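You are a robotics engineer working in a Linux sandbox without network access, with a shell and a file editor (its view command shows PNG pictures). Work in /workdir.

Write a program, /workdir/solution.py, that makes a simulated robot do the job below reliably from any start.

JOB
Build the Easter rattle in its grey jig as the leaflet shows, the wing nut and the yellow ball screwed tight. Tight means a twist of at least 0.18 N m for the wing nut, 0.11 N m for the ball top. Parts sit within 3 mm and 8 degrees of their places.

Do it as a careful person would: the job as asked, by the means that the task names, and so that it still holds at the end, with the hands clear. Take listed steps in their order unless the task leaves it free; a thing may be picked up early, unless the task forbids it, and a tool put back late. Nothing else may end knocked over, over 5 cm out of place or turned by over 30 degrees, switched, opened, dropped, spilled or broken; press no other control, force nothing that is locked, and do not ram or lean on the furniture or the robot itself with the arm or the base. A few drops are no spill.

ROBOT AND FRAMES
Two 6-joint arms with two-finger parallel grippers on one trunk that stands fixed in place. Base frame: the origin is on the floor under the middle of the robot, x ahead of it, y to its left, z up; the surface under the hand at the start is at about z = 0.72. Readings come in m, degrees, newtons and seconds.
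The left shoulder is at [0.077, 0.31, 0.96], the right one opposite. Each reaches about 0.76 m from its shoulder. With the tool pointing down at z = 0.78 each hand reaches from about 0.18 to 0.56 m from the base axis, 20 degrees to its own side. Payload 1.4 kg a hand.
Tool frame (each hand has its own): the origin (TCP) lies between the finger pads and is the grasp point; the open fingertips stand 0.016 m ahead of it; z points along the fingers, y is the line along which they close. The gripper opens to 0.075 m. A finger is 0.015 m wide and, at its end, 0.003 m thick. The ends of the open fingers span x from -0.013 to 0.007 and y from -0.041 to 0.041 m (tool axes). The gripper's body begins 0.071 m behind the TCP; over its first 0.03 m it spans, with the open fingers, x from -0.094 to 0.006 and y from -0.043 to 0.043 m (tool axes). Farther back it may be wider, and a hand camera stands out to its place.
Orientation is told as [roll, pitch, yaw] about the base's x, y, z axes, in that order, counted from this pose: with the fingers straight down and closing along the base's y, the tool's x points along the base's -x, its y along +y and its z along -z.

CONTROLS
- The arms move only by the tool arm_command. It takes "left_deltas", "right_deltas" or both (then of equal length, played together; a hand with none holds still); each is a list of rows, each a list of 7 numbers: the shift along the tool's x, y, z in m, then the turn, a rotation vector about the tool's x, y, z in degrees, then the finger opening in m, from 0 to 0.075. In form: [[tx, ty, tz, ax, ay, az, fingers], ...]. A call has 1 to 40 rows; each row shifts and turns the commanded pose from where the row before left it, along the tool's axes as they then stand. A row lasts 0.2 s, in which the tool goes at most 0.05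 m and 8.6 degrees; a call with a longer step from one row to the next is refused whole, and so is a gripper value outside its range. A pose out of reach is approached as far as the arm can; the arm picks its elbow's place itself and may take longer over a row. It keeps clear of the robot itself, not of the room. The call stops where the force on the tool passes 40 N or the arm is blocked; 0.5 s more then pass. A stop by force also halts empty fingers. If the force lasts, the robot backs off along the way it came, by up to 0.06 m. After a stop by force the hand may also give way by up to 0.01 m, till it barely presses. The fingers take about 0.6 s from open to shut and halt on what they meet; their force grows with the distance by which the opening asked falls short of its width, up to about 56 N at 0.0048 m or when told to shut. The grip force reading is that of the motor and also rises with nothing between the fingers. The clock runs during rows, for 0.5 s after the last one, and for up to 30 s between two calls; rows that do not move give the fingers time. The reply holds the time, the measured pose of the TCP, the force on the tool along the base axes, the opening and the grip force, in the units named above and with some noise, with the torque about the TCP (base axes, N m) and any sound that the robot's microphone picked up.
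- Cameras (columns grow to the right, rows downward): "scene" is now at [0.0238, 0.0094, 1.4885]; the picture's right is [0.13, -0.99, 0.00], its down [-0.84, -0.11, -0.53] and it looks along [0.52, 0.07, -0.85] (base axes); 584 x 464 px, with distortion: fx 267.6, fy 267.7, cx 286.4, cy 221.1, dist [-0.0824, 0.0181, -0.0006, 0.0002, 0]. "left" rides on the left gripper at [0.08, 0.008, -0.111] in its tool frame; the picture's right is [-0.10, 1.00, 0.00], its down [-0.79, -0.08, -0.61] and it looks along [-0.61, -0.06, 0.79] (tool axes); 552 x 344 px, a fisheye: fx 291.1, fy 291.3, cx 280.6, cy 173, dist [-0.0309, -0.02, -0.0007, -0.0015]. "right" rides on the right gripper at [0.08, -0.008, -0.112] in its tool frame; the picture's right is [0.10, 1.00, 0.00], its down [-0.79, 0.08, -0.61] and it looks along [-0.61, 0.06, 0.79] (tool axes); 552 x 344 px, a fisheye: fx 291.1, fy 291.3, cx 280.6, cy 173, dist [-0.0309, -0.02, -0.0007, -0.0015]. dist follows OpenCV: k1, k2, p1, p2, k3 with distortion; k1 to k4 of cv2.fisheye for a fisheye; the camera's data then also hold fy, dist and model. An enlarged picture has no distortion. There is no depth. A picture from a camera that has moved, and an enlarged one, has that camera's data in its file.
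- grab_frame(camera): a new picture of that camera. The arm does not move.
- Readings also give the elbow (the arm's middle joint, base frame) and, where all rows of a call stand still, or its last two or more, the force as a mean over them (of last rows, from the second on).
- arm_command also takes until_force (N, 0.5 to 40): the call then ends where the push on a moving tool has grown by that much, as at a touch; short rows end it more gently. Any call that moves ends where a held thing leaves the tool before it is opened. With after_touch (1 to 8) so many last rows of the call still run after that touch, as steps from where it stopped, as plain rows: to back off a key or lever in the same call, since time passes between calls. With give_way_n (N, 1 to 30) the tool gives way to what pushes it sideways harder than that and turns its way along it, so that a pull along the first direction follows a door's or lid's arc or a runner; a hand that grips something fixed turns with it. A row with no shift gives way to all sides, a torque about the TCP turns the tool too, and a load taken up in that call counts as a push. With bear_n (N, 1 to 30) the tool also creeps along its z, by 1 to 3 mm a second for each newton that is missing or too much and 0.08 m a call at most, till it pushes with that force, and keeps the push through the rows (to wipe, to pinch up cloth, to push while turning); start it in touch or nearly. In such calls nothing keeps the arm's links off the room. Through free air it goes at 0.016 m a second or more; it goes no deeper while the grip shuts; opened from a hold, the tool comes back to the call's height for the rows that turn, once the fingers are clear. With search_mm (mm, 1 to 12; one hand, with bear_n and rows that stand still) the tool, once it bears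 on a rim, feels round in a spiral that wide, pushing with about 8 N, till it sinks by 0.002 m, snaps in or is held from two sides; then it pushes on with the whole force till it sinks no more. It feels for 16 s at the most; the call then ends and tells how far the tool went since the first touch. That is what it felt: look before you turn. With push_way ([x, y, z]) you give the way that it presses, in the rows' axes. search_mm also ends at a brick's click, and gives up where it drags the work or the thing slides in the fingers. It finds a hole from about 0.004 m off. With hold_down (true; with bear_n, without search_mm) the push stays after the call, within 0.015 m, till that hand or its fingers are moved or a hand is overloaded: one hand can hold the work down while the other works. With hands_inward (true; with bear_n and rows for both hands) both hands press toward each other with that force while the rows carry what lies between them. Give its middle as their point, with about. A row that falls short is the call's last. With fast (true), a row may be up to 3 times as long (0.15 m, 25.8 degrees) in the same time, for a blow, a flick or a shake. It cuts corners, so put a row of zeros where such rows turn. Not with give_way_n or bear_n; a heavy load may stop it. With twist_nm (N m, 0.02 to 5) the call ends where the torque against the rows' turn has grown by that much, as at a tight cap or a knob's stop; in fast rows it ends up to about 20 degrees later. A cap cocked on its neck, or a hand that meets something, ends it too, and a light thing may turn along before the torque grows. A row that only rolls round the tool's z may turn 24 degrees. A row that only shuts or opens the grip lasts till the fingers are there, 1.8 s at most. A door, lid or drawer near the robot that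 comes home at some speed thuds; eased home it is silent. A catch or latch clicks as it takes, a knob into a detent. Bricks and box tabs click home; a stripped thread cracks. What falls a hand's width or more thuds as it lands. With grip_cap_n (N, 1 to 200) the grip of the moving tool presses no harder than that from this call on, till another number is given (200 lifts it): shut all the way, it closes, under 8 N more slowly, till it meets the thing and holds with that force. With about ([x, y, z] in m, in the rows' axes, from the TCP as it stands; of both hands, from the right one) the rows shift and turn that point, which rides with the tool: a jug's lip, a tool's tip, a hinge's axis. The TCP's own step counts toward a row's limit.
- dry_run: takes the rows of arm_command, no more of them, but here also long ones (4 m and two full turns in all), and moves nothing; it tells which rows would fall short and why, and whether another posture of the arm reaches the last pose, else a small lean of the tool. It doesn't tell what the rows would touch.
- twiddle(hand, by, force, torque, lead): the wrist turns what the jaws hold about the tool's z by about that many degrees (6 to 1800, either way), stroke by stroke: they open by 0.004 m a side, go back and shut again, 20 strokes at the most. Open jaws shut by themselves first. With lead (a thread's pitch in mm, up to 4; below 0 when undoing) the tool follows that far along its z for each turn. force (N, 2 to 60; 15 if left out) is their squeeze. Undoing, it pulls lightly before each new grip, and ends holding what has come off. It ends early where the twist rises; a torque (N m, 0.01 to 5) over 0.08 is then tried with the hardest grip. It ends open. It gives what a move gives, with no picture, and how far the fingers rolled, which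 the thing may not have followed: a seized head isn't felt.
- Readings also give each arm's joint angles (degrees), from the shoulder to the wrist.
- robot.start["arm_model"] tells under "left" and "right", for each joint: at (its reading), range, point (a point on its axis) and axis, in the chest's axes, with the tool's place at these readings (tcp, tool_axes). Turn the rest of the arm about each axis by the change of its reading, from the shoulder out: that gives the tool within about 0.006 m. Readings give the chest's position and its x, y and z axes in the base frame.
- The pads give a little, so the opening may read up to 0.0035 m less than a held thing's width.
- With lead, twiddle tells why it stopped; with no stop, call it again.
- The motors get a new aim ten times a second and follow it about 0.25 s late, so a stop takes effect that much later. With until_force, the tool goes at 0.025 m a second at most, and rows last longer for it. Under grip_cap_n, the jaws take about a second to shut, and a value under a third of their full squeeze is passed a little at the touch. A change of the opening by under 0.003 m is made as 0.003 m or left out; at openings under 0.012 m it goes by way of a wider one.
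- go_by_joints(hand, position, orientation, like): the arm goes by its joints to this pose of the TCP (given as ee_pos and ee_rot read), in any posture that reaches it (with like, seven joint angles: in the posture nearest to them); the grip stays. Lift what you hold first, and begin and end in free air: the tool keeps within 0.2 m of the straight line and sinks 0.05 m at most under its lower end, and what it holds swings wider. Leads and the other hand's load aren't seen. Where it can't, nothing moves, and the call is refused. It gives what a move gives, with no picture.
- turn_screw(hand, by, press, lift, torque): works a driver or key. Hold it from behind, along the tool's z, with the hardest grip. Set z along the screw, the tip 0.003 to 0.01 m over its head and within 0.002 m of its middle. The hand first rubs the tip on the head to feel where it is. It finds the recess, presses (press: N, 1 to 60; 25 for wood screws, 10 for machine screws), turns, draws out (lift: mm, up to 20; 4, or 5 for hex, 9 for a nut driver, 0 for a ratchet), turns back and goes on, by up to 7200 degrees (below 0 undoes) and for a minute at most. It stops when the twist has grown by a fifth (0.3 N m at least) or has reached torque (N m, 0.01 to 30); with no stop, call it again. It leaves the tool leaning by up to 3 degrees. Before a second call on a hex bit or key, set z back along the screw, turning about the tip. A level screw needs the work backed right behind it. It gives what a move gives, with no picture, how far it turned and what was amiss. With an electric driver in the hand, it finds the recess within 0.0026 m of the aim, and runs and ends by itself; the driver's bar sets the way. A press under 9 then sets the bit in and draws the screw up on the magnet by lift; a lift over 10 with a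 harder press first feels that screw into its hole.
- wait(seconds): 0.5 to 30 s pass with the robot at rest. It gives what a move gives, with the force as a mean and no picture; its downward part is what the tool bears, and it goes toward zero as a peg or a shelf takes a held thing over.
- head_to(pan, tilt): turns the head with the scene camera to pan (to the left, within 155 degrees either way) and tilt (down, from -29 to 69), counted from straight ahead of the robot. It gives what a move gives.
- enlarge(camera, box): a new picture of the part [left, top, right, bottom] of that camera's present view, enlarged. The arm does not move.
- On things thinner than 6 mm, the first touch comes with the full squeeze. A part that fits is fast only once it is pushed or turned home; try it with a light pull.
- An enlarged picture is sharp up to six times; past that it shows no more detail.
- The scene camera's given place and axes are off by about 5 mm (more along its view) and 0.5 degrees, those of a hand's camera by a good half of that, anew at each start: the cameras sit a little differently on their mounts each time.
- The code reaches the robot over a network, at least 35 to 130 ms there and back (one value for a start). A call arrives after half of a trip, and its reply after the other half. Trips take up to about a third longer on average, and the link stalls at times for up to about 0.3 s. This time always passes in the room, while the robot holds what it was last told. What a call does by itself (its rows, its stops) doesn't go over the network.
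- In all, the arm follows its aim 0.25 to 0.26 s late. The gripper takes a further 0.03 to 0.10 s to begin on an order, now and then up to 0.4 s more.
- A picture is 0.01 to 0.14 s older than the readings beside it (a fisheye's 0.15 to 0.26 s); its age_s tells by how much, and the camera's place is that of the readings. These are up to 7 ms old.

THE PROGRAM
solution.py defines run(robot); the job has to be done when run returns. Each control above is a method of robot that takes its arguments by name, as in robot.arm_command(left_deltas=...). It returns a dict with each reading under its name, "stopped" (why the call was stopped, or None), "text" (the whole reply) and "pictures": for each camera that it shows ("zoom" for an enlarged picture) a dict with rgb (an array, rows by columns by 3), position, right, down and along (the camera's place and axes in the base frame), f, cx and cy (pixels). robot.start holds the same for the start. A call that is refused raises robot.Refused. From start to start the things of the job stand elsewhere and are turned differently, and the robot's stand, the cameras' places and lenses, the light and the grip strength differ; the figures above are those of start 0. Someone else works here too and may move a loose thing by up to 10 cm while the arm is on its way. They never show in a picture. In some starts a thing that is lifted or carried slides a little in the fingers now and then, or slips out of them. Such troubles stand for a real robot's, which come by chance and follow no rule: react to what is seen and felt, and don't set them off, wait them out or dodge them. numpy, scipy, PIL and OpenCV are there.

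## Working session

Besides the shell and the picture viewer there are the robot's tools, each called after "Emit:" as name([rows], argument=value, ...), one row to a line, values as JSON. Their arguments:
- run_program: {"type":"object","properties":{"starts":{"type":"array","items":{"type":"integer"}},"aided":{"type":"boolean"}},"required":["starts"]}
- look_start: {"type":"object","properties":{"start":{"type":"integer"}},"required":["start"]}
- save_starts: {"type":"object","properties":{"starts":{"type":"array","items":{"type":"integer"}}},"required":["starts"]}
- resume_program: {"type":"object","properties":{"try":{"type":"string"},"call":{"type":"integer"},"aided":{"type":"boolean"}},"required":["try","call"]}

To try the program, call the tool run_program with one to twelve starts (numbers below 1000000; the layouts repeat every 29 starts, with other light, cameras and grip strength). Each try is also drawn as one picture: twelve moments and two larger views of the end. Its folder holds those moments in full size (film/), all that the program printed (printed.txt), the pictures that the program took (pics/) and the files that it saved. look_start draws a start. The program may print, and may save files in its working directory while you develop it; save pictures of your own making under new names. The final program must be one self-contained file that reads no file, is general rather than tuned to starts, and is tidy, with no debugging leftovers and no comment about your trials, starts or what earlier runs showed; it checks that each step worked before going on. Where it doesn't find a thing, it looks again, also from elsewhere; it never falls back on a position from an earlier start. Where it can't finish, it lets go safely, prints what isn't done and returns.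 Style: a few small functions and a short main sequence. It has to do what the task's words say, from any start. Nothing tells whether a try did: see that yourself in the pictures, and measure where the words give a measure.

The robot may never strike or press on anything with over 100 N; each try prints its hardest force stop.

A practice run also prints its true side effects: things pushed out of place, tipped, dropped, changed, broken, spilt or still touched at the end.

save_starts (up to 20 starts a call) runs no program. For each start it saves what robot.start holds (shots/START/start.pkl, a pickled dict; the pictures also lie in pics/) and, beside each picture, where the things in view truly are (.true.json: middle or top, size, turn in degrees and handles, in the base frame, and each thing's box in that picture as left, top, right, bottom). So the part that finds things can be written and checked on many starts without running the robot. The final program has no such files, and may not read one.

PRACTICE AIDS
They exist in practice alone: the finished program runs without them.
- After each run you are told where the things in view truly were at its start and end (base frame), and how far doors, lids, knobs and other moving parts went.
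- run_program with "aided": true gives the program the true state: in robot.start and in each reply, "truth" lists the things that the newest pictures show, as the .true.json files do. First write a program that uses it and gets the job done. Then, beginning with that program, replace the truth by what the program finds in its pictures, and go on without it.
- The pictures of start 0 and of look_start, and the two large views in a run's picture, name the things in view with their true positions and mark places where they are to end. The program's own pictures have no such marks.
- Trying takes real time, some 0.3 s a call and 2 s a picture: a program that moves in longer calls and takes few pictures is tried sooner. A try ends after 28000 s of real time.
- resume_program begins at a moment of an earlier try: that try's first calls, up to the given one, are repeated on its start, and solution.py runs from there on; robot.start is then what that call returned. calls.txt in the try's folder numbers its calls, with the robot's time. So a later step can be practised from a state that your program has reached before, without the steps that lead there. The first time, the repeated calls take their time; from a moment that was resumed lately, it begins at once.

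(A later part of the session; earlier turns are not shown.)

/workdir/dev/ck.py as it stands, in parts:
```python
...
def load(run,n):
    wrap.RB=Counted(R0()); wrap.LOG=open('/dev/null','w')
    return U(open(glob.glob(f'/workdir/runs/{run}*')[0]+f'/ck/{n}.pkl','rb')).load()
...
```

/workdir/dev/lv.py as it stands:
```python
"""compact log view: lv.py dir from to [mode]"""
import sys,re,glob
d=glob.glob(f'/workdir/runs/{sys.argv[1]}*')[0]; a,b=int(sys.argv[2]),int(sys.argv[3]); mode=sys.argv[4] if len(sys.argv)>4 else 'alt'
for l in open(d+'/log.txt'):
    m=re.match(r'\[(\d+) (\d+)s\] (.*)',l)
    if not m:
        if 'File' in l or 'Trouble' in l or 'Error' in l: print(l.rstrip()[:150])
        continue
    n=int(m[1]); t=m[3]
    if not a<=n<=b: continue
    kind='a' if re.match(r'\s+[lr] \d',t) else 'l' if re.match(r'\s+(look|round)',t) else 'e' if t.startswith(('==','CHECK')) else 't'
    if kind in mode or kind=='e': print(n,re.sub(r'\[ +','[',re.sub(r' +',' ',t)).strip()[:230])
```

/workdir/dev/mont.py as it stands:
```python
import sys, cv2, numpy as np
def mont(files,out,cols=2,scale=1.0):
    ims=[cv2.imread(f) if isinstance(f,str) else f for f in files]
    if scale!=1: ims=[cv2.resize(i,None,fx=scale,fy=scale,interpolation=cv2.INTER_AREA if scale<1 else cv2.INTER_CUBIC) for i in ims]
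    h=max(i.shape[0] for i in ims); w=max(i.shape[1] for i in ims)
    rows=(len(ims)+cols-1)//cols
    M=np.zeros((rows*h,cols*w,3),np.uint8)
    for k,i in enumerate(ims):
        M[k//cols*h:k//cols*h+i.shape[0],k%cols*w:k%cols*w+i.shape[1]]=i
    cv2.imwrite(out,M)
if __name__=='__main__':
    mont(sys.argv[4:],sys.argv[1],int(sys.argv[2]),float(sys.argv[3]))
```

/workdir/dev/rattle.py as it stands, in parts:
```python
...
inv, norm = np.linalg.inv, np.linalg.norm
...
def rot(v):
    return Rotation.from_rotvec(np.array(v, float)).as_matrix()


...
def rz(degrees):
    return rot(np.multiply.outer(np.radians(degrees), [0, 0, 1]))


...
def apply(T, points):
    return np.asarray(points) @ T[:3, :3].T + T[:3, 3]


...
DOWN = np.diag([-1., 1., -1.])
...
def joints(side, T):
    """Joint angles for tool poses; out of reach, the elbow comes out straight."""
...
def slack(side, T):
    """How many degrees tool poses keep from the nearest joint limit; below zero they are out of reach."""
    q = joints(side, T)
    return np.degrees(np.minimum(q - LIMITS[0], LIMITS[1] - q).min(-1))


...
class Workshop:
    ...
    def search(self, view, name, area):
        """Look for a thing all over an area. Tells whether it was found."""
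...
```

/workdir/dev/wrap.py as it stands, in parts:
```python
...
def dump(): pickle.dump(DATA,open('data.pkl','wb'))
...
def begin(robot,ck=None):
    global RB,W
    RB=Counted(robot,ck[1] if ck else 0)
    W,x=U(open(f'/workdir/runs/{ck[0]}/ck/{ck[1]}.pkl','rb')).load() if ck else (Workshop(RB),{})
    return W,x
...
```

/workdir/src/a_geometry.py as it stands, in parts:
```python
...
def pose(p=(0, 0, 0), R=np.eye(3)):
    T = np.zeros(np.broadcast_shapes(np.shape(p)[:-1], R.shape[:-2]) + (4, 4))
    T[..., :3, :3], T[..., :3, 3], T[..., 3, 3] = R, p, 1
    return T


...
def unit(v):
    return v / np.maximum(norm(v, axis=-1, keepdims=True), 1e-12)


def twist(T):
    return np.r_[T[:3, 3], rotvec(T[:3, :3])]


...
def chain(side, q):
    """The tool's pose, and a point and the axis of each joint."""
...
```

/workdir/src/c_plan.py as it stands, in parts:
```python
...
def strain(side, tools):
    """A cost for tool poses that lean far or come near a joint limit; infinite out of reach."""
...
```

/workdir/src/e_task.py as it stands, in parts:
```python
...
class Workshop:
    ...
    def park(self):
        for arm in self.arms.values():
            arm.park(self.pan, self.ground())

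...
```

```bash
cd /workdir/runs/023_start0/ov; python /workdir/dev/mont.py /tmp/a.png 2 0.8 0020.jpg 0022.jpg 0024.jpg 0472.jpg; cd /workdir/dev; python lv.py 023_start2 429 552 alt | cut -c1-160 | grep -E 'look|round|w[0-9.]+ g[1-9]|==' | cut -c1-140 | head -50
```

```text
429 == plan nut
429 == pick right nut 100
436 round fingers 0.65 0.1/0.1; jig 0.73 4.3/0.6
438 look f1298 nut* 0.53(0.35) 3.2/17.2
440 look f1251 fingers 0.53 0.3/0.3; nut 0.68 2.4/0.3
446 r 0 at [360.8 4. 739.5] lead [-3.6 -2. -8.2 -0.5 1.6 0.4] F [-2.6 -1.2 4.6] M [1. -2. 9.] w7.8 g54
447 == TROUBLE the nut is not where it should be
447 == recover
447 == survey
458 look head jig 0.71 0.7/1.0; rack 0.97 1.9/0.2; rest 0.82 1.9/0.3; nut 0.63 0.1/0.3 missing set()
458 == plan nut
458 == pick right nut 100
462 round fingers 0.64 0.1/0.1; jig 0.70 2.2/0.7; rest 0.78 1.2/0.1
464 look f1304 nut* 0.40(0.17) 7.9/6.7
466 look f1261 fingers 0.65 0.3/0.2; nut 0.37 1.0/0.4
470 r 0 at [363.2 -9.2 738.8] lead [1.3 0.2 0. -2.9 4.2 0.9] F [-0.3 -0.3 -0.8] M [1. -2. -6.] w0.0 g42
471 == TROUBLE the nut is not where it should be
471 == recover
471 == survey
482 look head jig 0.71 0.6/1.0; rack 0.97 0.1/0.0; rest 0.83 0.6/0.1; nut 0.60 0.0/0.5 missing set()
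482 == plan nut
482 == pick right nut 100
486 round fingers 0.64 0.1/0.1; jig 0.71 0.7/0.4; rack 0.95 0.5/0.2
488 look f1269 nut* 0.37(0.16) 9.3/5.8
490 look f1284 fingers 0.66 0.3/0.2; nut 0.35 2.3/0.6
493 r 0 at [377.7 -14.1 739. ] lead [0.7 -0.3 -1.9 -3. 4.3 0.9] F [0.2 -1. 1.3] M [0. 0. 3.] w0.0 g40
494 == TROUBLE the nut is not where it should be
494 == recover
494 == survey
505 look head jig 0.71 0.6/0.9; rack 0.97 0.2/0.1; rest 0.83 0.3/0.0; nut 0.43 0.1/0.1 missing set()
505 == plan nut
505 == pick right nut 89
510 round fingers 0.68 0.1/0.1; jig 0.73 2.2/1.5; rack 0.85 2.9/0.5; nut* 0.64(0.51) 1.3/9.1; rest 0.73 1.5/0.1
512 look f1467 fingers 0.72 0.3/0.2; nut* 0.56(0.46) 5.5/15.9
514 look f1307 fingers 0.64 0.1/0.1; nut 0.66 1.3/0.4
517 r 0 at [426.4 -39.3 743. ] lead [1.1 0.7 -2.7 -2.9 4. 0.7] F [-2.2 -2.5 -0.4] M [-6. -4. 2.] w31.8 g54
518 r 2 at [422.1 -43.9 777.1] lead [4.1 4.2 1. -2.9 3.7 0.8] F [1.4 1.1 -1.6] M [-2. -3. 0.] w31.8 g54
519 look f1053 nut 0.67 2.3/1.7
519 == set_down right
520 r 7 at [408.4 -54.6 896.4] lead [13.7 10. 2.5 -2.7 3.7 0.9] F [0.2 0. -0.8] M [2. 0. 1.] w31.8 g54
521 r 12 at [494.2 -294.6 902.6] lead [19.2 11.6 6.5 -2.8 3.7 0.6] F [-1. -0.6 -0.1] M [3. -4. 1.] w31.8 g54
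522 r 8 at [506.6 -286.7 758.9] lead [6.9 4. 3.1 -3.2 3.9 0.9] F [-1.5 -0.6 0.1] M [3. 1. 2.] w31.8 g54
523 round fingers 0.60 0.2/0.1; nut 0.73 0.1/0.1; rack 1.00 3.1/0.6; jig! 0.21 3.4/0.4
524 r 1 at [509.4 -286.5 745.2] lead [4.3 3.8 1.9 -3. 4.1 0.9] F [1.7 0.7 -0.6] M [-1. 2. -3.] w31.8 g54
525 look f1141 nut 0.68 0.1/0.9
526 r 1 at [509.2 -286. 741.2] lead [4.3 3.3 -3.1 -2.7 3.8 0.9] F [0.7 0. 3.2] M [5. 7. 3.] w31.8 g54
527 r 1 at [509.5 -285.3 741. ] lead [7.3 4.8 -8.3 -2.4 3.5 1.1] F [-3.8 -0.4 5.8] M [11. -3. 2.] w31.8 g54
528 r 1 at [509.9 -284.8 740.8] lead [10.1 6.2 -11.3 -1.9 2.8 1.2] F [-3.2 0.4 6.6] M [10. 6. 4.] w31.8 g55
529 r 1 at [509.9 -284.3 740.8] lead [10.8 7.4 -11.5 -1.6 2.5 1.2] F [-4.7 -0.6 6.8] M [6. 13. 1.] w31.8 g54
530 r 1 at [510. -283.9 740.8] lead [10.8 8.1 -11.5 -1.4 2.5 1.2] F [-4.7 -1.2 7.1] M [11. 10. -1.] w31.8 g54
```

View /tmp/a.png

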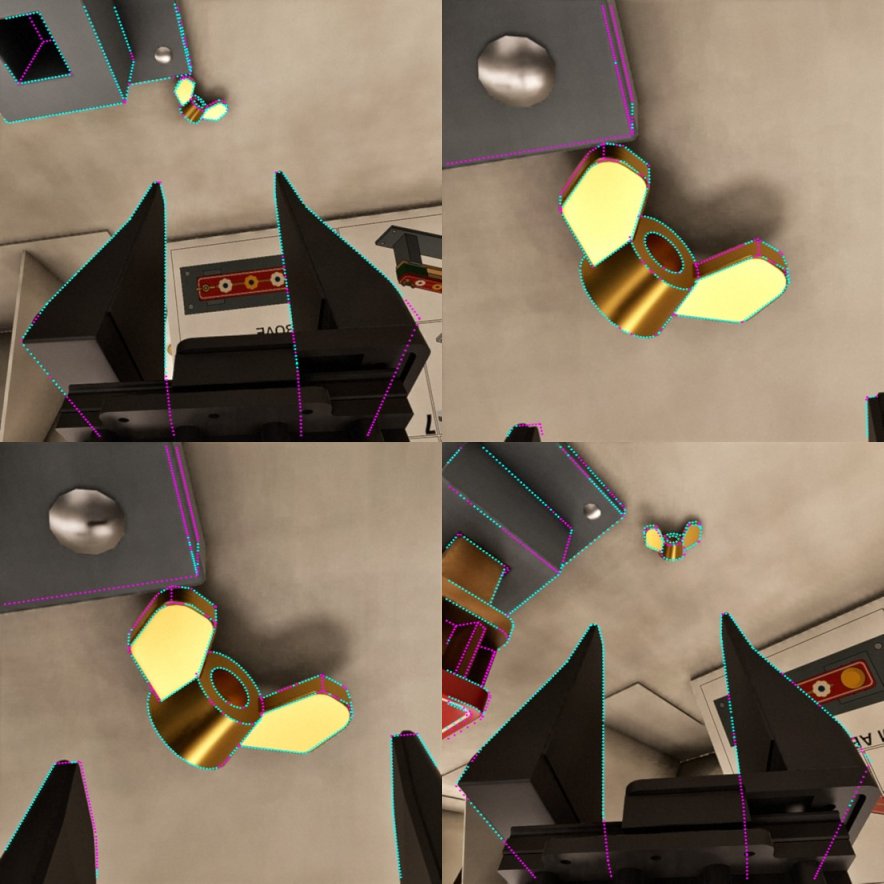

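```bash
cd /workdir/dev; python lv.py 023_start2 412 447 alt | cut -c1-170; cd /workdir/runs/023_start2/ov; ls | awk '$1>"0400"' | head -20 | tr '\n' ' '; python - <<'EOF'
import pickle,sys
sys.path.insert(0,'/workdir/dev')
from rattle import *
np.set_printoptions(precision=1,suppress=True,linewidth=200)
D=pickle.load(open('/workdir/runs/023_start2/data.pkl','rb'))
for n,side,aim,read,F,M,h in D:
    if n in (437,446,470,517,521): print(n,side,np.degrees(joints(side,aim)),np.degrees(joints(side,read)))
EOF
```

```text
412 l 1 at [322.7 226.8 744.3] lead [1. -0.8 0.7 -0.2 -0.2 -0. ] F [-0.1 -0.3 -0.5] M [-6. 3. 3.] w42.8 g0
413 l 1 at [322.4 226.5 744.3] lead [1.6 -1.2 1.3 -0.1 -0.2 0.1] F [-0.9 -0.3 -0.7] M [0. -3. 2.] w42.8 g0
414 l 0 at [323. 226.7 744.7] lead [1. -1.4 0.9 -0.1 -0.1 -0. ] F [-3.9 0.4 0.4] M [0. -8. 4.] w32.0 g54
415 l 2 at [319.9 227.6 777.9] lead [3. -1. 1.9 -0.1 -0.3 0.2] F [-0.1 0.6 -1.2] M [-1. -2. 2.] w32.0 g54
416 look f1164 nut 0.60 2.0/0.8
416 CHECKPOINT 416 picked
416 == set_down left
417 l 7 at [318.9 227.5 904.8] lead [0.7 -0.3 2.6 -0.1 -0.5 -0. ] F [-0.9 0.5 -1.3] M [-2. -3. -3.] w32.0 g54
418 l 14 at [368.2 8.7 907.8] lead [-0.5 -1.8 -0.2 0.3 -0.2 0.4] F [-2.2 1.2 -1.1] M [-6. 0. -1.] w32.0 g54
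419 l 8 at [368.6 7.9 766. ] lead [-0.9 -1. -1.4 0.2 0.1 -0. ] F [-2.7 1.5 -1.1] M [-7. 2. 3.] w32.0 g54
420 round fingers 0.54 0.2/0.1; nut 0.69 0.0/0.0; jig 0.44 3.7/1.1
421 l 1 at [367.7 8.3 750.1] lead [-0. -1.4 -0.4 -0.2 -0.4 0.1] F [-1.4 0.2 1. ] M [2. 8. 0.] w32.0 g54
422 look f1224 nut 0.56 0.1/0.2
423 l 1 at [368.2 7.6 744.4] lead [-0.5 -0.7 -3.8 0.1 -0.1 0.1] F [-1.4 1.4 1.6] M [-1. 1. -2.] w32.0 g54
424 l 1 at [367.9 7.3 744. ] lead [-0.5 -1. -9.4 -0. -0.1 0.1] F [-1.7 1.8 5.3] M [6. 7. 0.] w32.0 g54
425 l 1 at [368. 7.5 743.6] lead [-0.6 -1.5 -12. -0. -0.1 0.1] F [-2. 3.1 6.4] M [0. 1. 1.] w32.0 g54
426 l 1 at [367.8 7.2 743.7] lead [-0.5 -1.8 -12.1 -0.1 0. 0.2] F [-2.1 2.8 5.4] M [11. 5. -1.] w32.0 g54
427 l 1 at [367.8 7.1 743.7] lead [-0.4 -1.9 -12.1 -0.1 0. 0.2] F [-2.4 2.9 5.5] M [10. 7. 1.] w32.0 g54
428 l 0 at [369.4 5.3 739.9] lead [-2. 0. -8.4 0.4 0.4 0.2] F [-1.2 1.6 3.1] M [7. 5. -4.] w44.9 g0
429 l 2 at [367.7 6.4 766. ] lead [1.5 -1.1 4. -0.5 -0.4 -0. ] F [-0.1 0.4 -0.7] M [1. -2. -2.] w44.9 g0
429 CHECKPOINT 429 step
429 == plan nut
429 == pick right nut 100
430 l 8 at [366.7 8.9 903.7] lead [0.8 -2.4 4. -0.3 -0.3 0. ] F [0.2 -0.1 -0.9] M [-1. 0. -1.] w44.9 g0
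431 l 23 at [208.6 500.3 968.8] lead [0.7 -0.1 1.2 -0.2 0. -0.1] F [0.5 2.4 0.4] M [3. 0. 2.] w44.9 g0
432 l 1 at [208.6 500.3 968.8] lead [0.7 -0.1 1.2 -0.2 0. -0.1] F [1.8 0.6 0.7] M [2. 1. -1.] w44.9 g0
433 r 1 at [198.1 -508.8 970. ] lead [-0.1 -0. 0.1 0. 0. -0.1] F [0.1 -0.2 -0.4] M [0. 2. 0.] w55.1 g0
434 r 26 at [362.3 9.5 906.3] lead [0.6 -0.8 -0.7 -0. -0.3 -0.1] F [0.8 -0.1 0. ] M [3. 3. 0.] w55.1 g0
435 r 4 at [363. 9.9 840.3] lead [-0.2 -1.2 -1.8 -0.3 -0.1 0. ] F [-1.3 0.4 1.5] M [-1. 2. -1.] w55.1 g0
436 round fingers 0.65 0.1/0.1; jig 0.73 4.3/0.6
437 r 4 at [363.3 10.2 777.8] lead [-0.3 -1.5 -2.6 -0.5 0.1 -0.2] F [-0.4 -0.1 1.4] M [5. 1. 0.] w43.0 g0
438 look f1298 nut* 0.53(0.35) 3.2/17.2
439 r 2 at [359.8 8.3 755.8] lead [-0.3 -1.3 -1. 0.3 0.3 0.1] F [0.1 1.1 0.6] M [-6. -3. 4.] w43.0 g0
440 look f1251 fingers 0.53 0.3/0.3; nut 0.68 2.4/0.3
441 r 1 at [358.5 5.5 743.9] lead [0.2 -0.4 -4.6 0.3 0.2 0. ] F [-2.3 -1.6 4.4] M [-8. 7. -6.] w43.2 g0
442 r 1 at [359.1 5.7 743.6] lead [-0.2 -0.9 -9.1 0.4 0.6 -0. ] F [-3.3 -2.7 5.9] M [-13. 12. -7.] w43.2 g0
443 r 1 at [359.7 7. 743. ] lead [-1.1 -2.6 -11.7 0.4 1.4 -0.1] F [-4.6 -1.9 7.2] M [-20. 10. -7.] w43.2 g0
444 r 1 at [359.7 6.9 743.1] lead [-1.8 -3.7 -11.9 0.2 1.6 -0. ] F [-5.3 -0.8 8. ] M [-17. 5. -9.] w43.2 g0
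445 r 1 at [359.7 6.7 743.3] lead [-2.5 -4.7 -12. -0.1 1.8 -0. ] F [-4.1 -0.8 5.7] M [-22. 9. -9.] w43.0 g0
446 r 0 at [360.8 4. 739.5] lead [-3.6 -2. -8.2 -0.5 1.6 0.4] F [-2.6 -1.2 4.6] M [1. -2. 9.] w7.8 g54
447 r 0 at [367.3 13.6 754.5] lead [-10.3 -11.6 -23.6 -2.9 4.1 1. ] F [-0.5 -1.5 -0.3] M [-2. 1. 0.] w43.5 g0
447 == TROUBLE the nut is not where it should be
447 CHECKPOINT 447 trouble
447 == recover
447 == survey
0400.jpg 0404.jpg 0406.jpg 0408.jpg 0416.jpg 0420.jpg 0422.jpg 0436.jpg 0438.jpg 0440.jpg 0458.jpg 0462.jpg 0464.jpg 0466.jpg 0482.jpg 0486.jpg 0488.jpg 0490.jpg 0505.jpg 0510.jpg 437 -1 [ 58.   39.3 109.5  12.4 136.7  67.2] [ 58.   38.8 109.7  12.1 136.4  67. ]
446 -1 [ 56.5  42.1 127.3 -24.1 131.4  68.1] [ 56.6  41.2 127.5 -24.8 132.6  67.9]
470 -1 [ 51.4  39.3 133.1 -37.8 115.6  23.7] [ 52.4  41.3 136.5 -48.  118.   23.9]
517 -1 [ 42.2  71.   50.8  74.   93.5 -90. ] [ 42.4  64.2  63.   63.8  93.9 -89. ]
521 -1 [  8.3  44.6  59.6  72.9  94.9 -60.2] [  6.2  34.9  76.8  61.3  92.4 -61.4]
```

```bash
cd /workdir/runs/023_start2; ls; grep -n -E '^ *44[5-8]\b' calls.txt | cut -c1-700; cd ov; python /workdir/dev/mont.py /tmp/a.png 3 0.6 0416.jpg 0422.jpg 0436.jpg 0438.jpg 0440.jpg 0464.jpg
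```

```text
calls.txt
ck
data.pkl
film
film.png
lk
log.txt
ov
pics
printed.txt
solution.py
445:445 546.1 s arm_command
446:446 547.2 s arm_command
447:447 549.3 s arm_command
448:448 552.3 s arm_command
```

View /tmp/a.png

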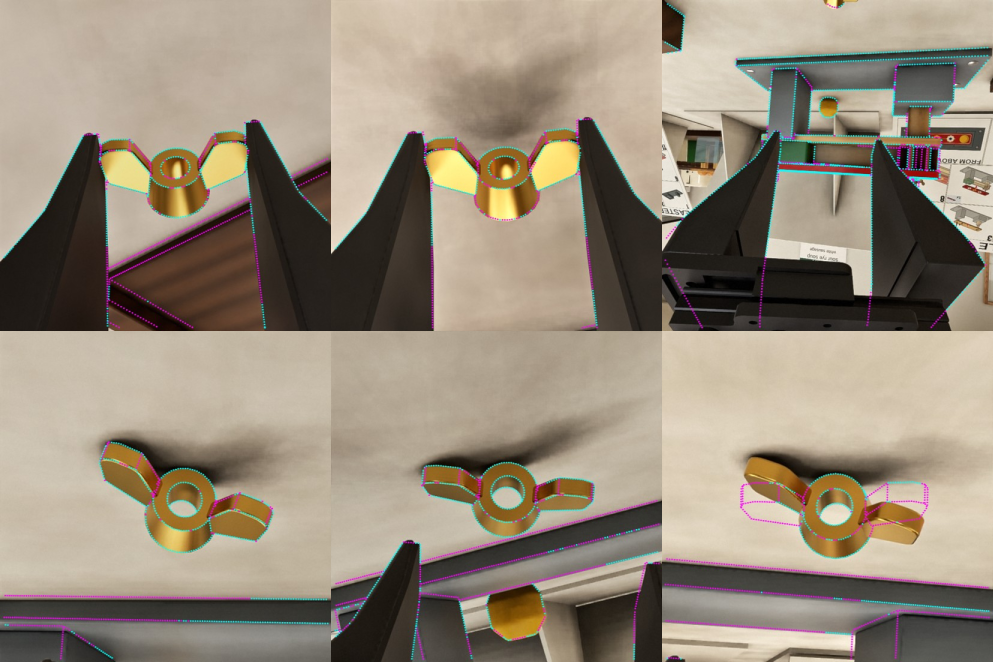

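```bash
cat > /workdir/solution.py <<'EOF'
def run(robot):
    import re
    x=robot.arm_command(right_deltas=[[0,0,0,0,0,0,0.043]])
    print(x['stopped']); print(x['text'])
EOF
```

```text
(no output)
```

Emit:
resume_program(try="023_start2", call=446)

```text
start 2: the program ran to its end; ended at 549 s after 1 calls; force stops 0; side effects: none; picture: runs/024_start2/film.png
truly, at the start (base frame, m): rattle handle middle [0.379, -0.185, 0.789], turned -84.0 degrees; plain cheek middle [0.576, 0.224, 0.756], turned -47.0 degrees; cog wheel middle [0.335, 0.093, 0.732], turned 11.0 degrees; slotted end block middle [0.348, -0.05, 0.733], turned 142.0 degrees; wooden reed middle [0.4, -0.278, 0.753], turned -84.0 degrees; painted cheek middle [0.428, 0.202, 0.738], turned -83.0 degrees; wing nut middle [0.333, 0.219, 0.727], turned -117.0 degrees; ball top middle [0.617, -0.058, 0.734], turned 3.0 degrees; rattle parts block middle [0.366, -0.247, 0.735], turned -84.0 degrees; cheek rest middle [0.473, 0.208, 0.727], turned -83.0 degrees
truly, at the end (base frame, m): rattle handle middle [0.515, 0.069, 0.791], turned -90.0 degrees; plain cheek middle [0.515, -0.009, 0.827], turned -90.0 degrees; cog wheel middle [0.515, 0.069, 0.821], turned -90.0 degrees; slotted end block middle [0.514, -0.079, 0.821], turned -90.0 degrees; wooden reed middle [0.515, -0.009, 0.82], turned 89.0 degrees; painted cheek middle [0.515, -0.01, 0.838], turned -90.0 degrees; wing nut middle [0.38, -0.01, 0.727], turned -73.0 degrees; ball top middle [0.617, -0.058, 0.734], turned 3.0 degrees; cheek rest middle [0.473, 0.208, 0.727], turned -83.0 degrees; rattle parts block middle [0.365, -0.246, 0.735], turned -84.0 degrees
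None
time_s: 549.3
left_ee_pos: [0.2136, 0.5073, 0.9684]
left_ee_rot: [0.8, -2.7, 52.1]
left_ft_force: [1.8, 0.4, 1.1]
left_mean force: [0.5, 1.02, 0.25]
left_wrist_torque: [-0.03, 0.01, 0.0]
left_width: 0.0449
left_grip_force: 0.0
left_joint angles: [-52.9, 4.1, 0.0, 102.6, 70.6, 90.8, -0.8]
left_elbow: [0.0831, 0.3312, 1.223]
right_ee_pos: [0.3665, 0.0146, 0.7548]
right_ee_rot: [34.8, -47.1, -43.1]
right_ft_force: [-0.8, -0.6, -0.2]
right_mean force: [-1.04, -2.26, 0.48]
right_wrist_torque: [0.0, -0.02, -0.02]
right_width: 0.0435
right_grip_force: 0.1
right_joint angles: [57.0, 39.9, 0.0, 127.1, -26.1, 133.9, 68.3]
right_elbow: [0.1629, -0.1409, 1.163]
right hand out of reach, approached as far as the arm can: row 1 (row 1: the arm can't take that pose from this posture; short by 0.0 m and 5.0 degrees)
right joints allow a turn about the tool's z of: [50.0, -140.0]
chest position: [0.0001, 0.0, 0.9599]
chest axes: [[1.0, 0.0, 0.0], [0.0, 1.0, 0.0], [0.0, 0.0, 1.0]]
head pan, tilt: [-3.4, 59.1]
```

```bash
cat > /workdir/solution.py <<'EOF'
import sys
sys.path.insert(0,'/workdir/dev')
from wrap import *
def run(robot):
    w,x=begin(robot); w.park(); out=[]; rng=np.random.default_rng(1)
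    for side,arm in w.arms.items():
        a=joints(side,arm.aim); n=0
        while n<220:
            p=np.r_[rng.uniform(0.3,0.62),side*rng.uniform(-0.2,0.55),rng.uniform(0.73,0.9)]
            R=rot(np.r_[unit(rng.normal(size=2))*np.radians(rng.uniform(10,75)),0])@rz(rng.uniform(0,360))@DOWN
            T=pose(p,R)
            if not np.isfinite(strain(side,T)) or strain(side,T)>8: continue
            b=joints(side,T); path=[chain(side,a+(b-a)*s)[0] for s in np.linspace(0,1,25)[1:]]
            rows,aim=[],arm.aim
            for P_ in path:
                d=twist(inv(aim)@P_); rows.append([*d[:3].tolist(),*np.degrees(d[3:]).tolist(),0.045]); aim=P_
            try: x=robot.dry_run(**{arm.name+'_deltas':rows})
            except robot.Refused as e: x=dict(text='REFUSED '+str(e))
            out.append((side,a,b,T,x['text'])); n+=1
    pickle.dump(out,open('dry.pkl','wb'))
EOF
```

```text
(no output)
```

Emit:
run_program(starts=[2])

```text
start 2: the program ran to its end; ended at 40 s after 446 calls; force stops 0; side effects: none; picture: runs/025_start2/film.png
truly, at the start (base frame, m): rattle handle middle [0.379, -0.185, 0.789], turned -84.0 degrees; plain cheek middle [0.576, 0.224, 0.756], turned -47.0 degrees; cog wheel middle [0.335, 0.093, 0.732], turned 11.0 degrees; slotted end block middle [0.348, -0.05, 0.733], turned 142.0 degrees; wooden reed middle [0.4, -0.278, 0.753], turned -84.0 degrees; painted cheek middle [0.428, 0.202, 0.738], turned -83.0 degrees; wing nut middle [0.333, 0.219, 0.727], turned -117.0 degrees; ball top middle [0.617, -0.058, 0.734], turned 3.0 degrees; rattle parts block middle [0.366, -0.247, 0.735], turned -84.0 degrees; cheek rest middle [0.473, 0.208, 0.727], turned -83.0 degrees
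truly, at the end (base frame, m): rattle handle middle [0.379, -0.185, 0.789], turned -84.0 degrees; plain cheek middle [0.576, 0.224, 0.756], turned -47.0 degrees; cog wheel middle [0.335, 0.093, 0.732], turned 11.0 degrees; slotted end block middle [0.348, -0.05, 0.733], turned 142.0 degrees; wooden reed middle [0.4, -0.278, 0.753], turned -84.0 degrees; painted cheek middle [0.428, 0.202, 0.738], turned -83.0 degrees; wing nut middle [0.333, 0.219, 0.727], turned -117.0 degrees; ball top middle [0.617, -0.058, 0.734], turned 3.0 degrees; rooster body middle [0.437, -0.595, 0.746], turned -90.0 degrees; rattle parts block middle [0.366, -0.247, 0.735], turned -84.0 degrees; axle block middle [0.44, -0.74, 0.741], turned -90.0 degrees; cart wheel middle [0.56, -0.52, 0.769], turned -90.0 degrees; cart wheel middle [0.56, -0.585, 0.769], turned -90.0 degrees; linchpin middle [0.56, -0.645, 0.746], turned -90.0 degrees
```

```bash
cd /workdir/dev; python - <<'EOF'
import pickle,glob,re,collections
from rattle import *
np.set_printoptions(precision=0,suppress=True,linewidth=200)
O=pickle.load(open(glob.glob('/workdir/runs/025*/dry.pkl')[0],'rb'))
C=collections.Counter(re.sub(r'[-\d.]+','#',o[4])[:160] for o in O)
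for k,v in C.most_common(8): print(v,repr(k))
n=0
for side,a,b,T,t in O:
    if 'short' in t and 'row' in t and re.search(r'rows? \d',t):
        n+=1
        if n<25: print(side,np.degrees(b),T[:3,3]*1000,round(float(slack(side,T))),t[:200].replace('\n',' | '))
print(n)
EOF
```

```text
434 'every row is in reach'
3 "left hand would fall short: row # (row #: the arm would meet the robot's body; short by # m and # degrees; no clear posture reaches the last pose from here; it "
2 "right hand would fall short: row # (row #: the arm would meet the robot's body; short by # m and # degrees; no clear posture reaches the last pose from here; it"
1 "right hand would fall short: row #, # (row #: the arm would meet the robot's body; short by # m and # degrees; no clear posture reaches the last pose from here;"
1 [ 69.  55. 105.  47. 135. -79.] [303.  75. 763.] 33 left hand would fall short: row 24 (row 24: the arm would meet the robot's body; short by 0.017 m and 5.0 degrees; no clear posture reaches the last pose from here; it does with the tool turned by [11
1 [  57.   39.  158.  -60.  121. -101.] [331. 107. 779.] 7 left hand would fall short: row 24 (row 24: the arm would meet the robot's body; short by 0.024 m and 7.0 degrees; no clear posture reaches the last pose from here; it does with the tool turned by [9.
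1 [ 75.  62.  80.  28. 133. -53.] [ 311. -104.  752.] 39 left hand would fall short: row 24 (row 24: the arm would meet the robot's body; short by 0.022 m and 4.0 degrees; no clear posture reaches the last pose from here; it does with the tool turned by [6.
-1 [  73.   60.   98.   -3.  140. -101.] [342. 104. 757.] 11 right hand would fall short: row 24 (row 24: the arm would meet the robot's body; short by 0.033 m and 6.0 degrees; no clear posture reaches the last pose from here; it does with the tool turned by [-
-1 [ 75.  52.  99.  -3. 152. -66.] [337.  84. 829.] 20 right hand would fall short: row 24 (row 24: the arm would meet the robot's body; short by 0.013 m and 2.0 degrees; no clear posture reaches the last pose from here; it does with the tool turned by [-
-1 [ 73.  66. 100. -46. 134. -68.] [347. 152. 750.] 36 right hand would fall short: row 23, 24 (row 23: the arm would meet the robot's body; short by 0.007 m and 1.0 degrees; no clear posture reaches the last pose from here; it does with the tool turned b
6
```

```bash
cd /workdir/dev; python - <<'EOF'
import pickle,glob,re,collections
from rattle import *
np.set_printoptions(precision=0,suppress=True,linewidth=200)
O=pickle.load(open(glob.glob('/workdir/runs/025*/dry.pkl')[0],'rb'))
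L=[]
for side,a,b,T,t in O:
    _,P,_=chain(side,b); cam=apply(T,[.08,0,-.11]); back=apply(T,[-.044,0,-.2]); rail=apply(T,[-.09,0,-.07])
    m=re.search(r'short by ([\d.]+) m',t)
    L.append((min(P[3][0],P[4][0],back[0]),m and m[1],P[3]*1000*[1,side,1],P[4]*1000*[1,side,1],cam*1000*[1,side,1],rail*1000*[1,side,1]))
L=[l for l in L if min(l[2][1],l[3][1])<140]
for l in sorted(L,key=lambda l:l[0])[:22]: print(*l[1:])
T,P,_=chain(-1,np.radians([56.5,42.1,127.3,-24.1,131.4,68.1])); print('447',P[3]*1000,P[4]*1000,apply(T,[.08,0,-.11])*1000,apply(T,[-.09,0,-.07])*1000)
EOF
```

```text
0.013 [165. -84. 937.] [ 175. -121.  874.] [253. -15. 911.] [ 254. -161.  814.]
0.024 [152. 156. 914.] [180. 114. 860.] [296. 180. 888.] [225.  65. 777.]
0.033 [174. -80. 888.] [ 183. -110.  821.] [299. -73. 883.] [ 234. -129.  730.]
0.022 [ 176. -136.  926.] [ 179. -148.  853.] [266. -44. 865.] [ 228. -181.  764.]
0.007 [170. -64. 846.] [ 188. -126.  809.] [288. -36. 788.] [ 250. -206.  775.]
0.017 [193. -53. 903.] [181. -21. 837.] [299.  24. 889.] [202.  26. 744.]
None [ 175.   -9. 1038.] [193. -57. 985.] [273.  31. 918.] [ 239. -140.  935.]
None [ 196.  137. 1038.] [209. 122. 967.] [239. 254. 971.] [275. 107. 885.]
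None [192. 100. 985.] [217.  64. 925.] [242. 184. 867.] [302.  20. 878.]
None [196. 102. 933.] [236.  43. 913.] [204. -33. 805.] [330.  -6. 922.]
None [199.  35. 931.] [232. -27. 907.] [334.  62. 892.] [ 296. -108.  882.]
None [ 250. -100.  840.] [235. -69. 775.] [345. -79. 854.] [285.  -1. 710.]
None [209. 106. 977.] [244.  61. 930.] [363. 109. 884.] [256. -28. 871.]
None [217.  -0. 994.] [244. -52. 949.] [304.  52. 886.] [ 323. -118.  919.]
None [ 229.  -29. 1055.] [243. -58. 988.] [248.  57. 915.] [335. -91. 945.]
None [231.  92. 959.] [248.  73. 890.] [269. 189. 957.] [334.  90. 829.]
None [ 239. -155.  985.] [ 250. -183.  917.] [286. -60. 871.] [ 328. -229.  860.]
None [225. 154. 936.] [269. 115. 891.] [238.  37. 783.] [372. 117. 862.]
None [247.  28. 949.] [262.   6. 880.] [224.  91. 780.] [359.  -6. 837.]
None [ 240.  125. 1038.] [269.  96. 976.] [296. 190. 881.] [307.  19. 914.]
None [257.  65. 989.] [269.  51. 917.] [ 339.  119. 1012.] [333.  87. 841.]
None [273. -28. 997.] [267. -18. 924.] [213.  39. 813.] [363.  22. 900.]
447 [226. -49. 926.] [249. -14. 865.] [225.  38. 742.] [351. -34. 839.]
```

```bash
cd /workdir/dev; python lv.py 023_start1 340 362 lt | cut -c1-150; python lv.py 023_start1 425 490 lt | cut -c1-150
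```

```text
340 look f702 reed 0.84 1.6/1.0
340 CHECKPOINT 340 picked
340 == thread_on left
344 round fingers 0.45 0.0/0.1; reed 0.66 0.1/0.1; jig 0.72 3.1/0.7; rack 0.94 1.1/0.2
346 look f694 reed 0.79 0.3/0.2; plain 0.85 2.0/0.2; block 0.76 1.6/0.1; cog 0.81 4.3/0.4
348 look f686 reed 0.80 0.1/0.1; plain 0.89 0.2/0.2; block 0.76 0.5/0.2; cog 0.89 0.3/0.3
348 thread reed 31.3 0.6 30.0 0 [0.4 0.3 31.3 0.3 -0.3 -0. ] [0. 0. 0. 0. 0. 0.]
350 look f686 reed 0.84 0.1/0.0; plain 0.90 0.1/0.2; block 0.74 0.2/0.3; cog 0.89 0.1/0.1
350 thread reed 28.8 1.4 27.3 0 [1.1 0.1 28.8 0.3 -0.3 -0.2] [-0.2 -0.2 0. 0. 0. 0. ]
352 look f686 reed 0.81 0.1/0.1; plain 0.90 0.2/0.1; block 0.74 0.2/0.1; cog 0.88 0.2/0.0
352 thread reed 26.6 0.5 27.3 1 [0.1 0.1 26.6 0.4 -0.1 -0.3] [-0.9 -0.2 0. 0. 0. 0. ]
354 look f686 reed 0.82 0.0/0.1; plain 0.85 0.3/0.1; block 0.75 0.4/0.1; cog 0.88 0.1/0.0
354 thread reed 23.3 0.7 22.6 0 [-0.3 -0.1 23.3 0.4 -0.2 -0.3] [-1. -0.3 0. 0. 0. 0. ]
356 look f686 reed 0.79 0.1/0.1; plain 0.82 0.4/0.7; block 0.81 0.3/0.2; cog 0.86 0.1/0.0
356 thread reed 20.5 0.6 19.3 0 [0.2 -0.4 20.5 0.5 -0.2 -0.1] [-0.8 -0.2 0. 0. 0. 0. ]
358 look f686 reed 0.51 0.0/0.1; plain 0.75 0.4/0.2; block 0.77 0.7/0.1; cog 0.85 0.8/0.1
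358 thread reed 17.9 0.5 16.5 0 [-0.1 -0.2 17.9 0.5 -0.1 -0.1] [-0.9 0. 0. -0. 0. 0. ]
360 look f688 plain 0.79 0.6/1.1; block 0.77 0.6/0.3; cog 0.84 0.6/0.1
360 == TROUBLE the reed does not show in the hand
360 CHECKPOINT 360 trouble
360 == recover
360 == plan reed
360 == set_down left
426 look f592 reed 0.74 0.0/0.0; plain 0.90 0.1/0.1; block 0.77 0.7/0.5; cog 0.77 0.3/0.2
426 thread reed 5.1 1.3 2.4 0 [-0.2 1.2 5.1 0.1 0.1 0.2] [-0.3 -1.8 0. 0.3 0.3 0. ]
428 look f592 reed 0.75 0.1/0.2; plain 0.89 0.3/0.0; block 0.76 0.5/0.4; cog 0.79 0.3/0.4
428 thread reed 2.5 1.6 0.4 0 [-0.2 1.5 2.5 0.3 0.1 0.2] [-0.2 -2.5 0. 0.3 0.3 0. ]
430 look f592 reed 0.77 0.1/0.1; plain 0.88 0.3/0.1; block 0.65 0.5/0.5; cog 0.77 0.4/0.1
430 thread reed 1.4 2.1 -1.6 0 [-0.5 1.6 1.4 0.4 0. 0.6] [-0. -3.4 0. 0.3 0.3 0. ]
432 look f592 reed 0.75 0.1/0.1; plain 0.89 0.2/0.0; block 0.67 0.4/0.4; cog 0.80 0.3/0.1
432 thread reed 1.1 2.3 -3.6 0 [-0.6 1.7 1.1 0.4 -0. 0.8] [0.3 -4. 0. 0.3 0.3 -0.1]
434 look f592 reed 0.76 0.1/0.1; plain 0.93 0.2/0.1; block 0.64 0.4/0.2; cog 0.80 0.1/0.0
434 thread reed 1.3 2.5 -5.6 0 [-0.5 2. 1.3 0.4 -0. 0.8] [0.7 -4. 0. 0.3 0.3 -0.3]
436 look f592 reed 0.77 0.1/0.1; plain 0.91 0.3/0.1; block 0.63 0.3/0.3; cog 0.81 0.2/0.2
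436 thread reed 1.5 2.4 -6.6 1 [0. 2.2 1.5 0.6 0. 0.3] [1. -4. 0. 0.3 0.3 -0.5]
438 look f592 reed 0.78 0.1/0.1; plain 0.89 0.2/0.0; block 0.71 0.3/0.3; cog 0.84 0.2/0.2
438 thread reed 1.2 2.4 -7.6 2 [0.1 2.2 1.2 0.2 0.1 0.5] [0.9 -4. 0. 0.2 0.3 -0.5]
440 look f590 reed 0.77 0.1/0.2; plain 0.92 0.3/0.1; block 0.68 0.3/0.3; cog 0.80 0.2/0.2
440 thread reed 0.7 2.4 -8.6 3 [0.4 2.2 0.7 -0.1 0. 0.3] [0.9 -4. 0. 0.2 0.3 -0.5]
443 look f622 plain 0.88 1.1/0.5; block 0.72 1.9/0.6; cog 0.82 1.6/0.2; reed* 0.89(0.82) 7.6/1.1
443 inspect reed -5.8 1.8 [0. 1.6 5.8 1.1 0.6 -0.2]
443 CHECKPOINT 443 step
443 CHECKPOINT 443 done reed
443 == plan painted
443 == pick left painted 1285
448 round fingers 0.61 0.1/0.1; painted 0.90 3.9/0.4; rest 0.83 0.4/0.2
450 look f529 fingers 0.84 0.0/0.1; painted 0.94 0.4/0.3
452 look f486 fingers 0.73 0.1/0.1; painted 0.94 0.6/0.1
458 look f438 painted 0.86 0.6/1.0
458 CHECKPOINT 458 picked
458 == thread_on left
462 round painted 0.85 0.1/0.2; fingers 0.53 0.2/0.1; rest! 0.21 13.6/1.5; nut 0.72 2.1/0.4
464 look f440 painted 0.85 0.1/0.1
466 look f440 painted 0.85 0.0/0.0
466 thread painted 25.7 1.6 26.0 0 [0.7 -1.2 25.7 0.4 -0. -0.1] [0. 0. 0. 0. 0. 0.]
468 look f440 painted 0.85 0.0/0.0
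468 thread painted 24.2 0.8 26.0 1 [-0. -0.7 24.2 0.4 0.1 -0.1] [-0.4 0.7 0. 0. 0. 0. ]
470 look f440 painted 0.85 0.0/0.0
470 thread painted 22.8 2.2 20.2 0 [0.6 -1.9 22.8 -0.4 -0.1 -0.2] [-0.4 1.2 0. 0. 0. 0. ]
472 look f440 painted 0.85 0.0/0.0
472 thread painted 22.6 2.0 20.2 1 [0.9 -1.5 22.6 -0.5 -0.2 -0.2] [-0.8 2.3 0. 0. 0. 0. ]
474 look f440 painted 0.86 0.0/0.0
474 thread painted 22.5 1.7 20.2 2 [0.6 -1.3 22.5 -0.7 -0.5 -0.1] [-1.3 3.2 0. 0.1 0. 0. ]
476 look f440 painted 0.85 0.0/0.0
476 thread painted 22.0 1.7 20.2 3 [1. -1.2 22. -0.8 -0.5 -0.1] [-1.7 4. 0. 0.2 0. 0. ]
478 look f440 painted 0.85 0.0/0.0
478 thread painted 21.9 1.7 18.0 0 [1. -1.1 21.9 -0.9 -0.6 -0.1] [-2.3 4. 0. 0.4 0.1 0. ]
480 look f440 painted 0.86 0.0/0.0
480 thread painted 22.1 2.0 18.0 1 [0.3 -1.8 22.1 -0.7 -0.6 -0.2] [-2.9 4. 0. 0.7 0.2 0. ]
482 look f440 painted 0.86 0.0/0.0
482 thread painted 22.2 2.0 18.0 2 [0.3 -1.8 22.2 -0.8 -0.6 -0.2] [-3.1 4. 0. 0.8 0.2 0. ]
484 look f440 painted 0.86 0.0/0.0
484 thread painted 22.5 1.1 18.0 3 [-0.3 -0.8 22.5 -0.2 -0.1 -0.2] [-3.3 4. 0. 1. 0.3 0. ]
486 look f440 painted 0.86 0.0/0.0
486 thread painted 22.3 1.0 16.0 0 [-0.2 -0.8 22.3 -0.2 -0.1 -0.2] [-3.1 4. 0. 1. 0.3 0. ]
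488 look f440 painted 0.86 0.0/0.0
488 thread painted 21.7 1.2 15.0 1 [-0.8 -0.7 21.7 -0.7 -0.6 0.1] [-3. 4. 0. 1. 0.3 0. ]
490 look f440 painted 0.87 0.0/0.1
490 thread painted 21.2 1.4 14.0 2 [0. -1.2 21.2 -0.7 -0.4 -0.2] [-2.5 4. 0. 1.2 0.4 0. ]
```

```bash
cd /workdir/runs/023_start1/ov; python /workdir/dev/mont.py /tmp/a.png 3 0.7 0356.jpg 0360.jpg 0440.jpg 0443.jpg 0462.jpg 0466.jpg
```

```text
(no output)
```

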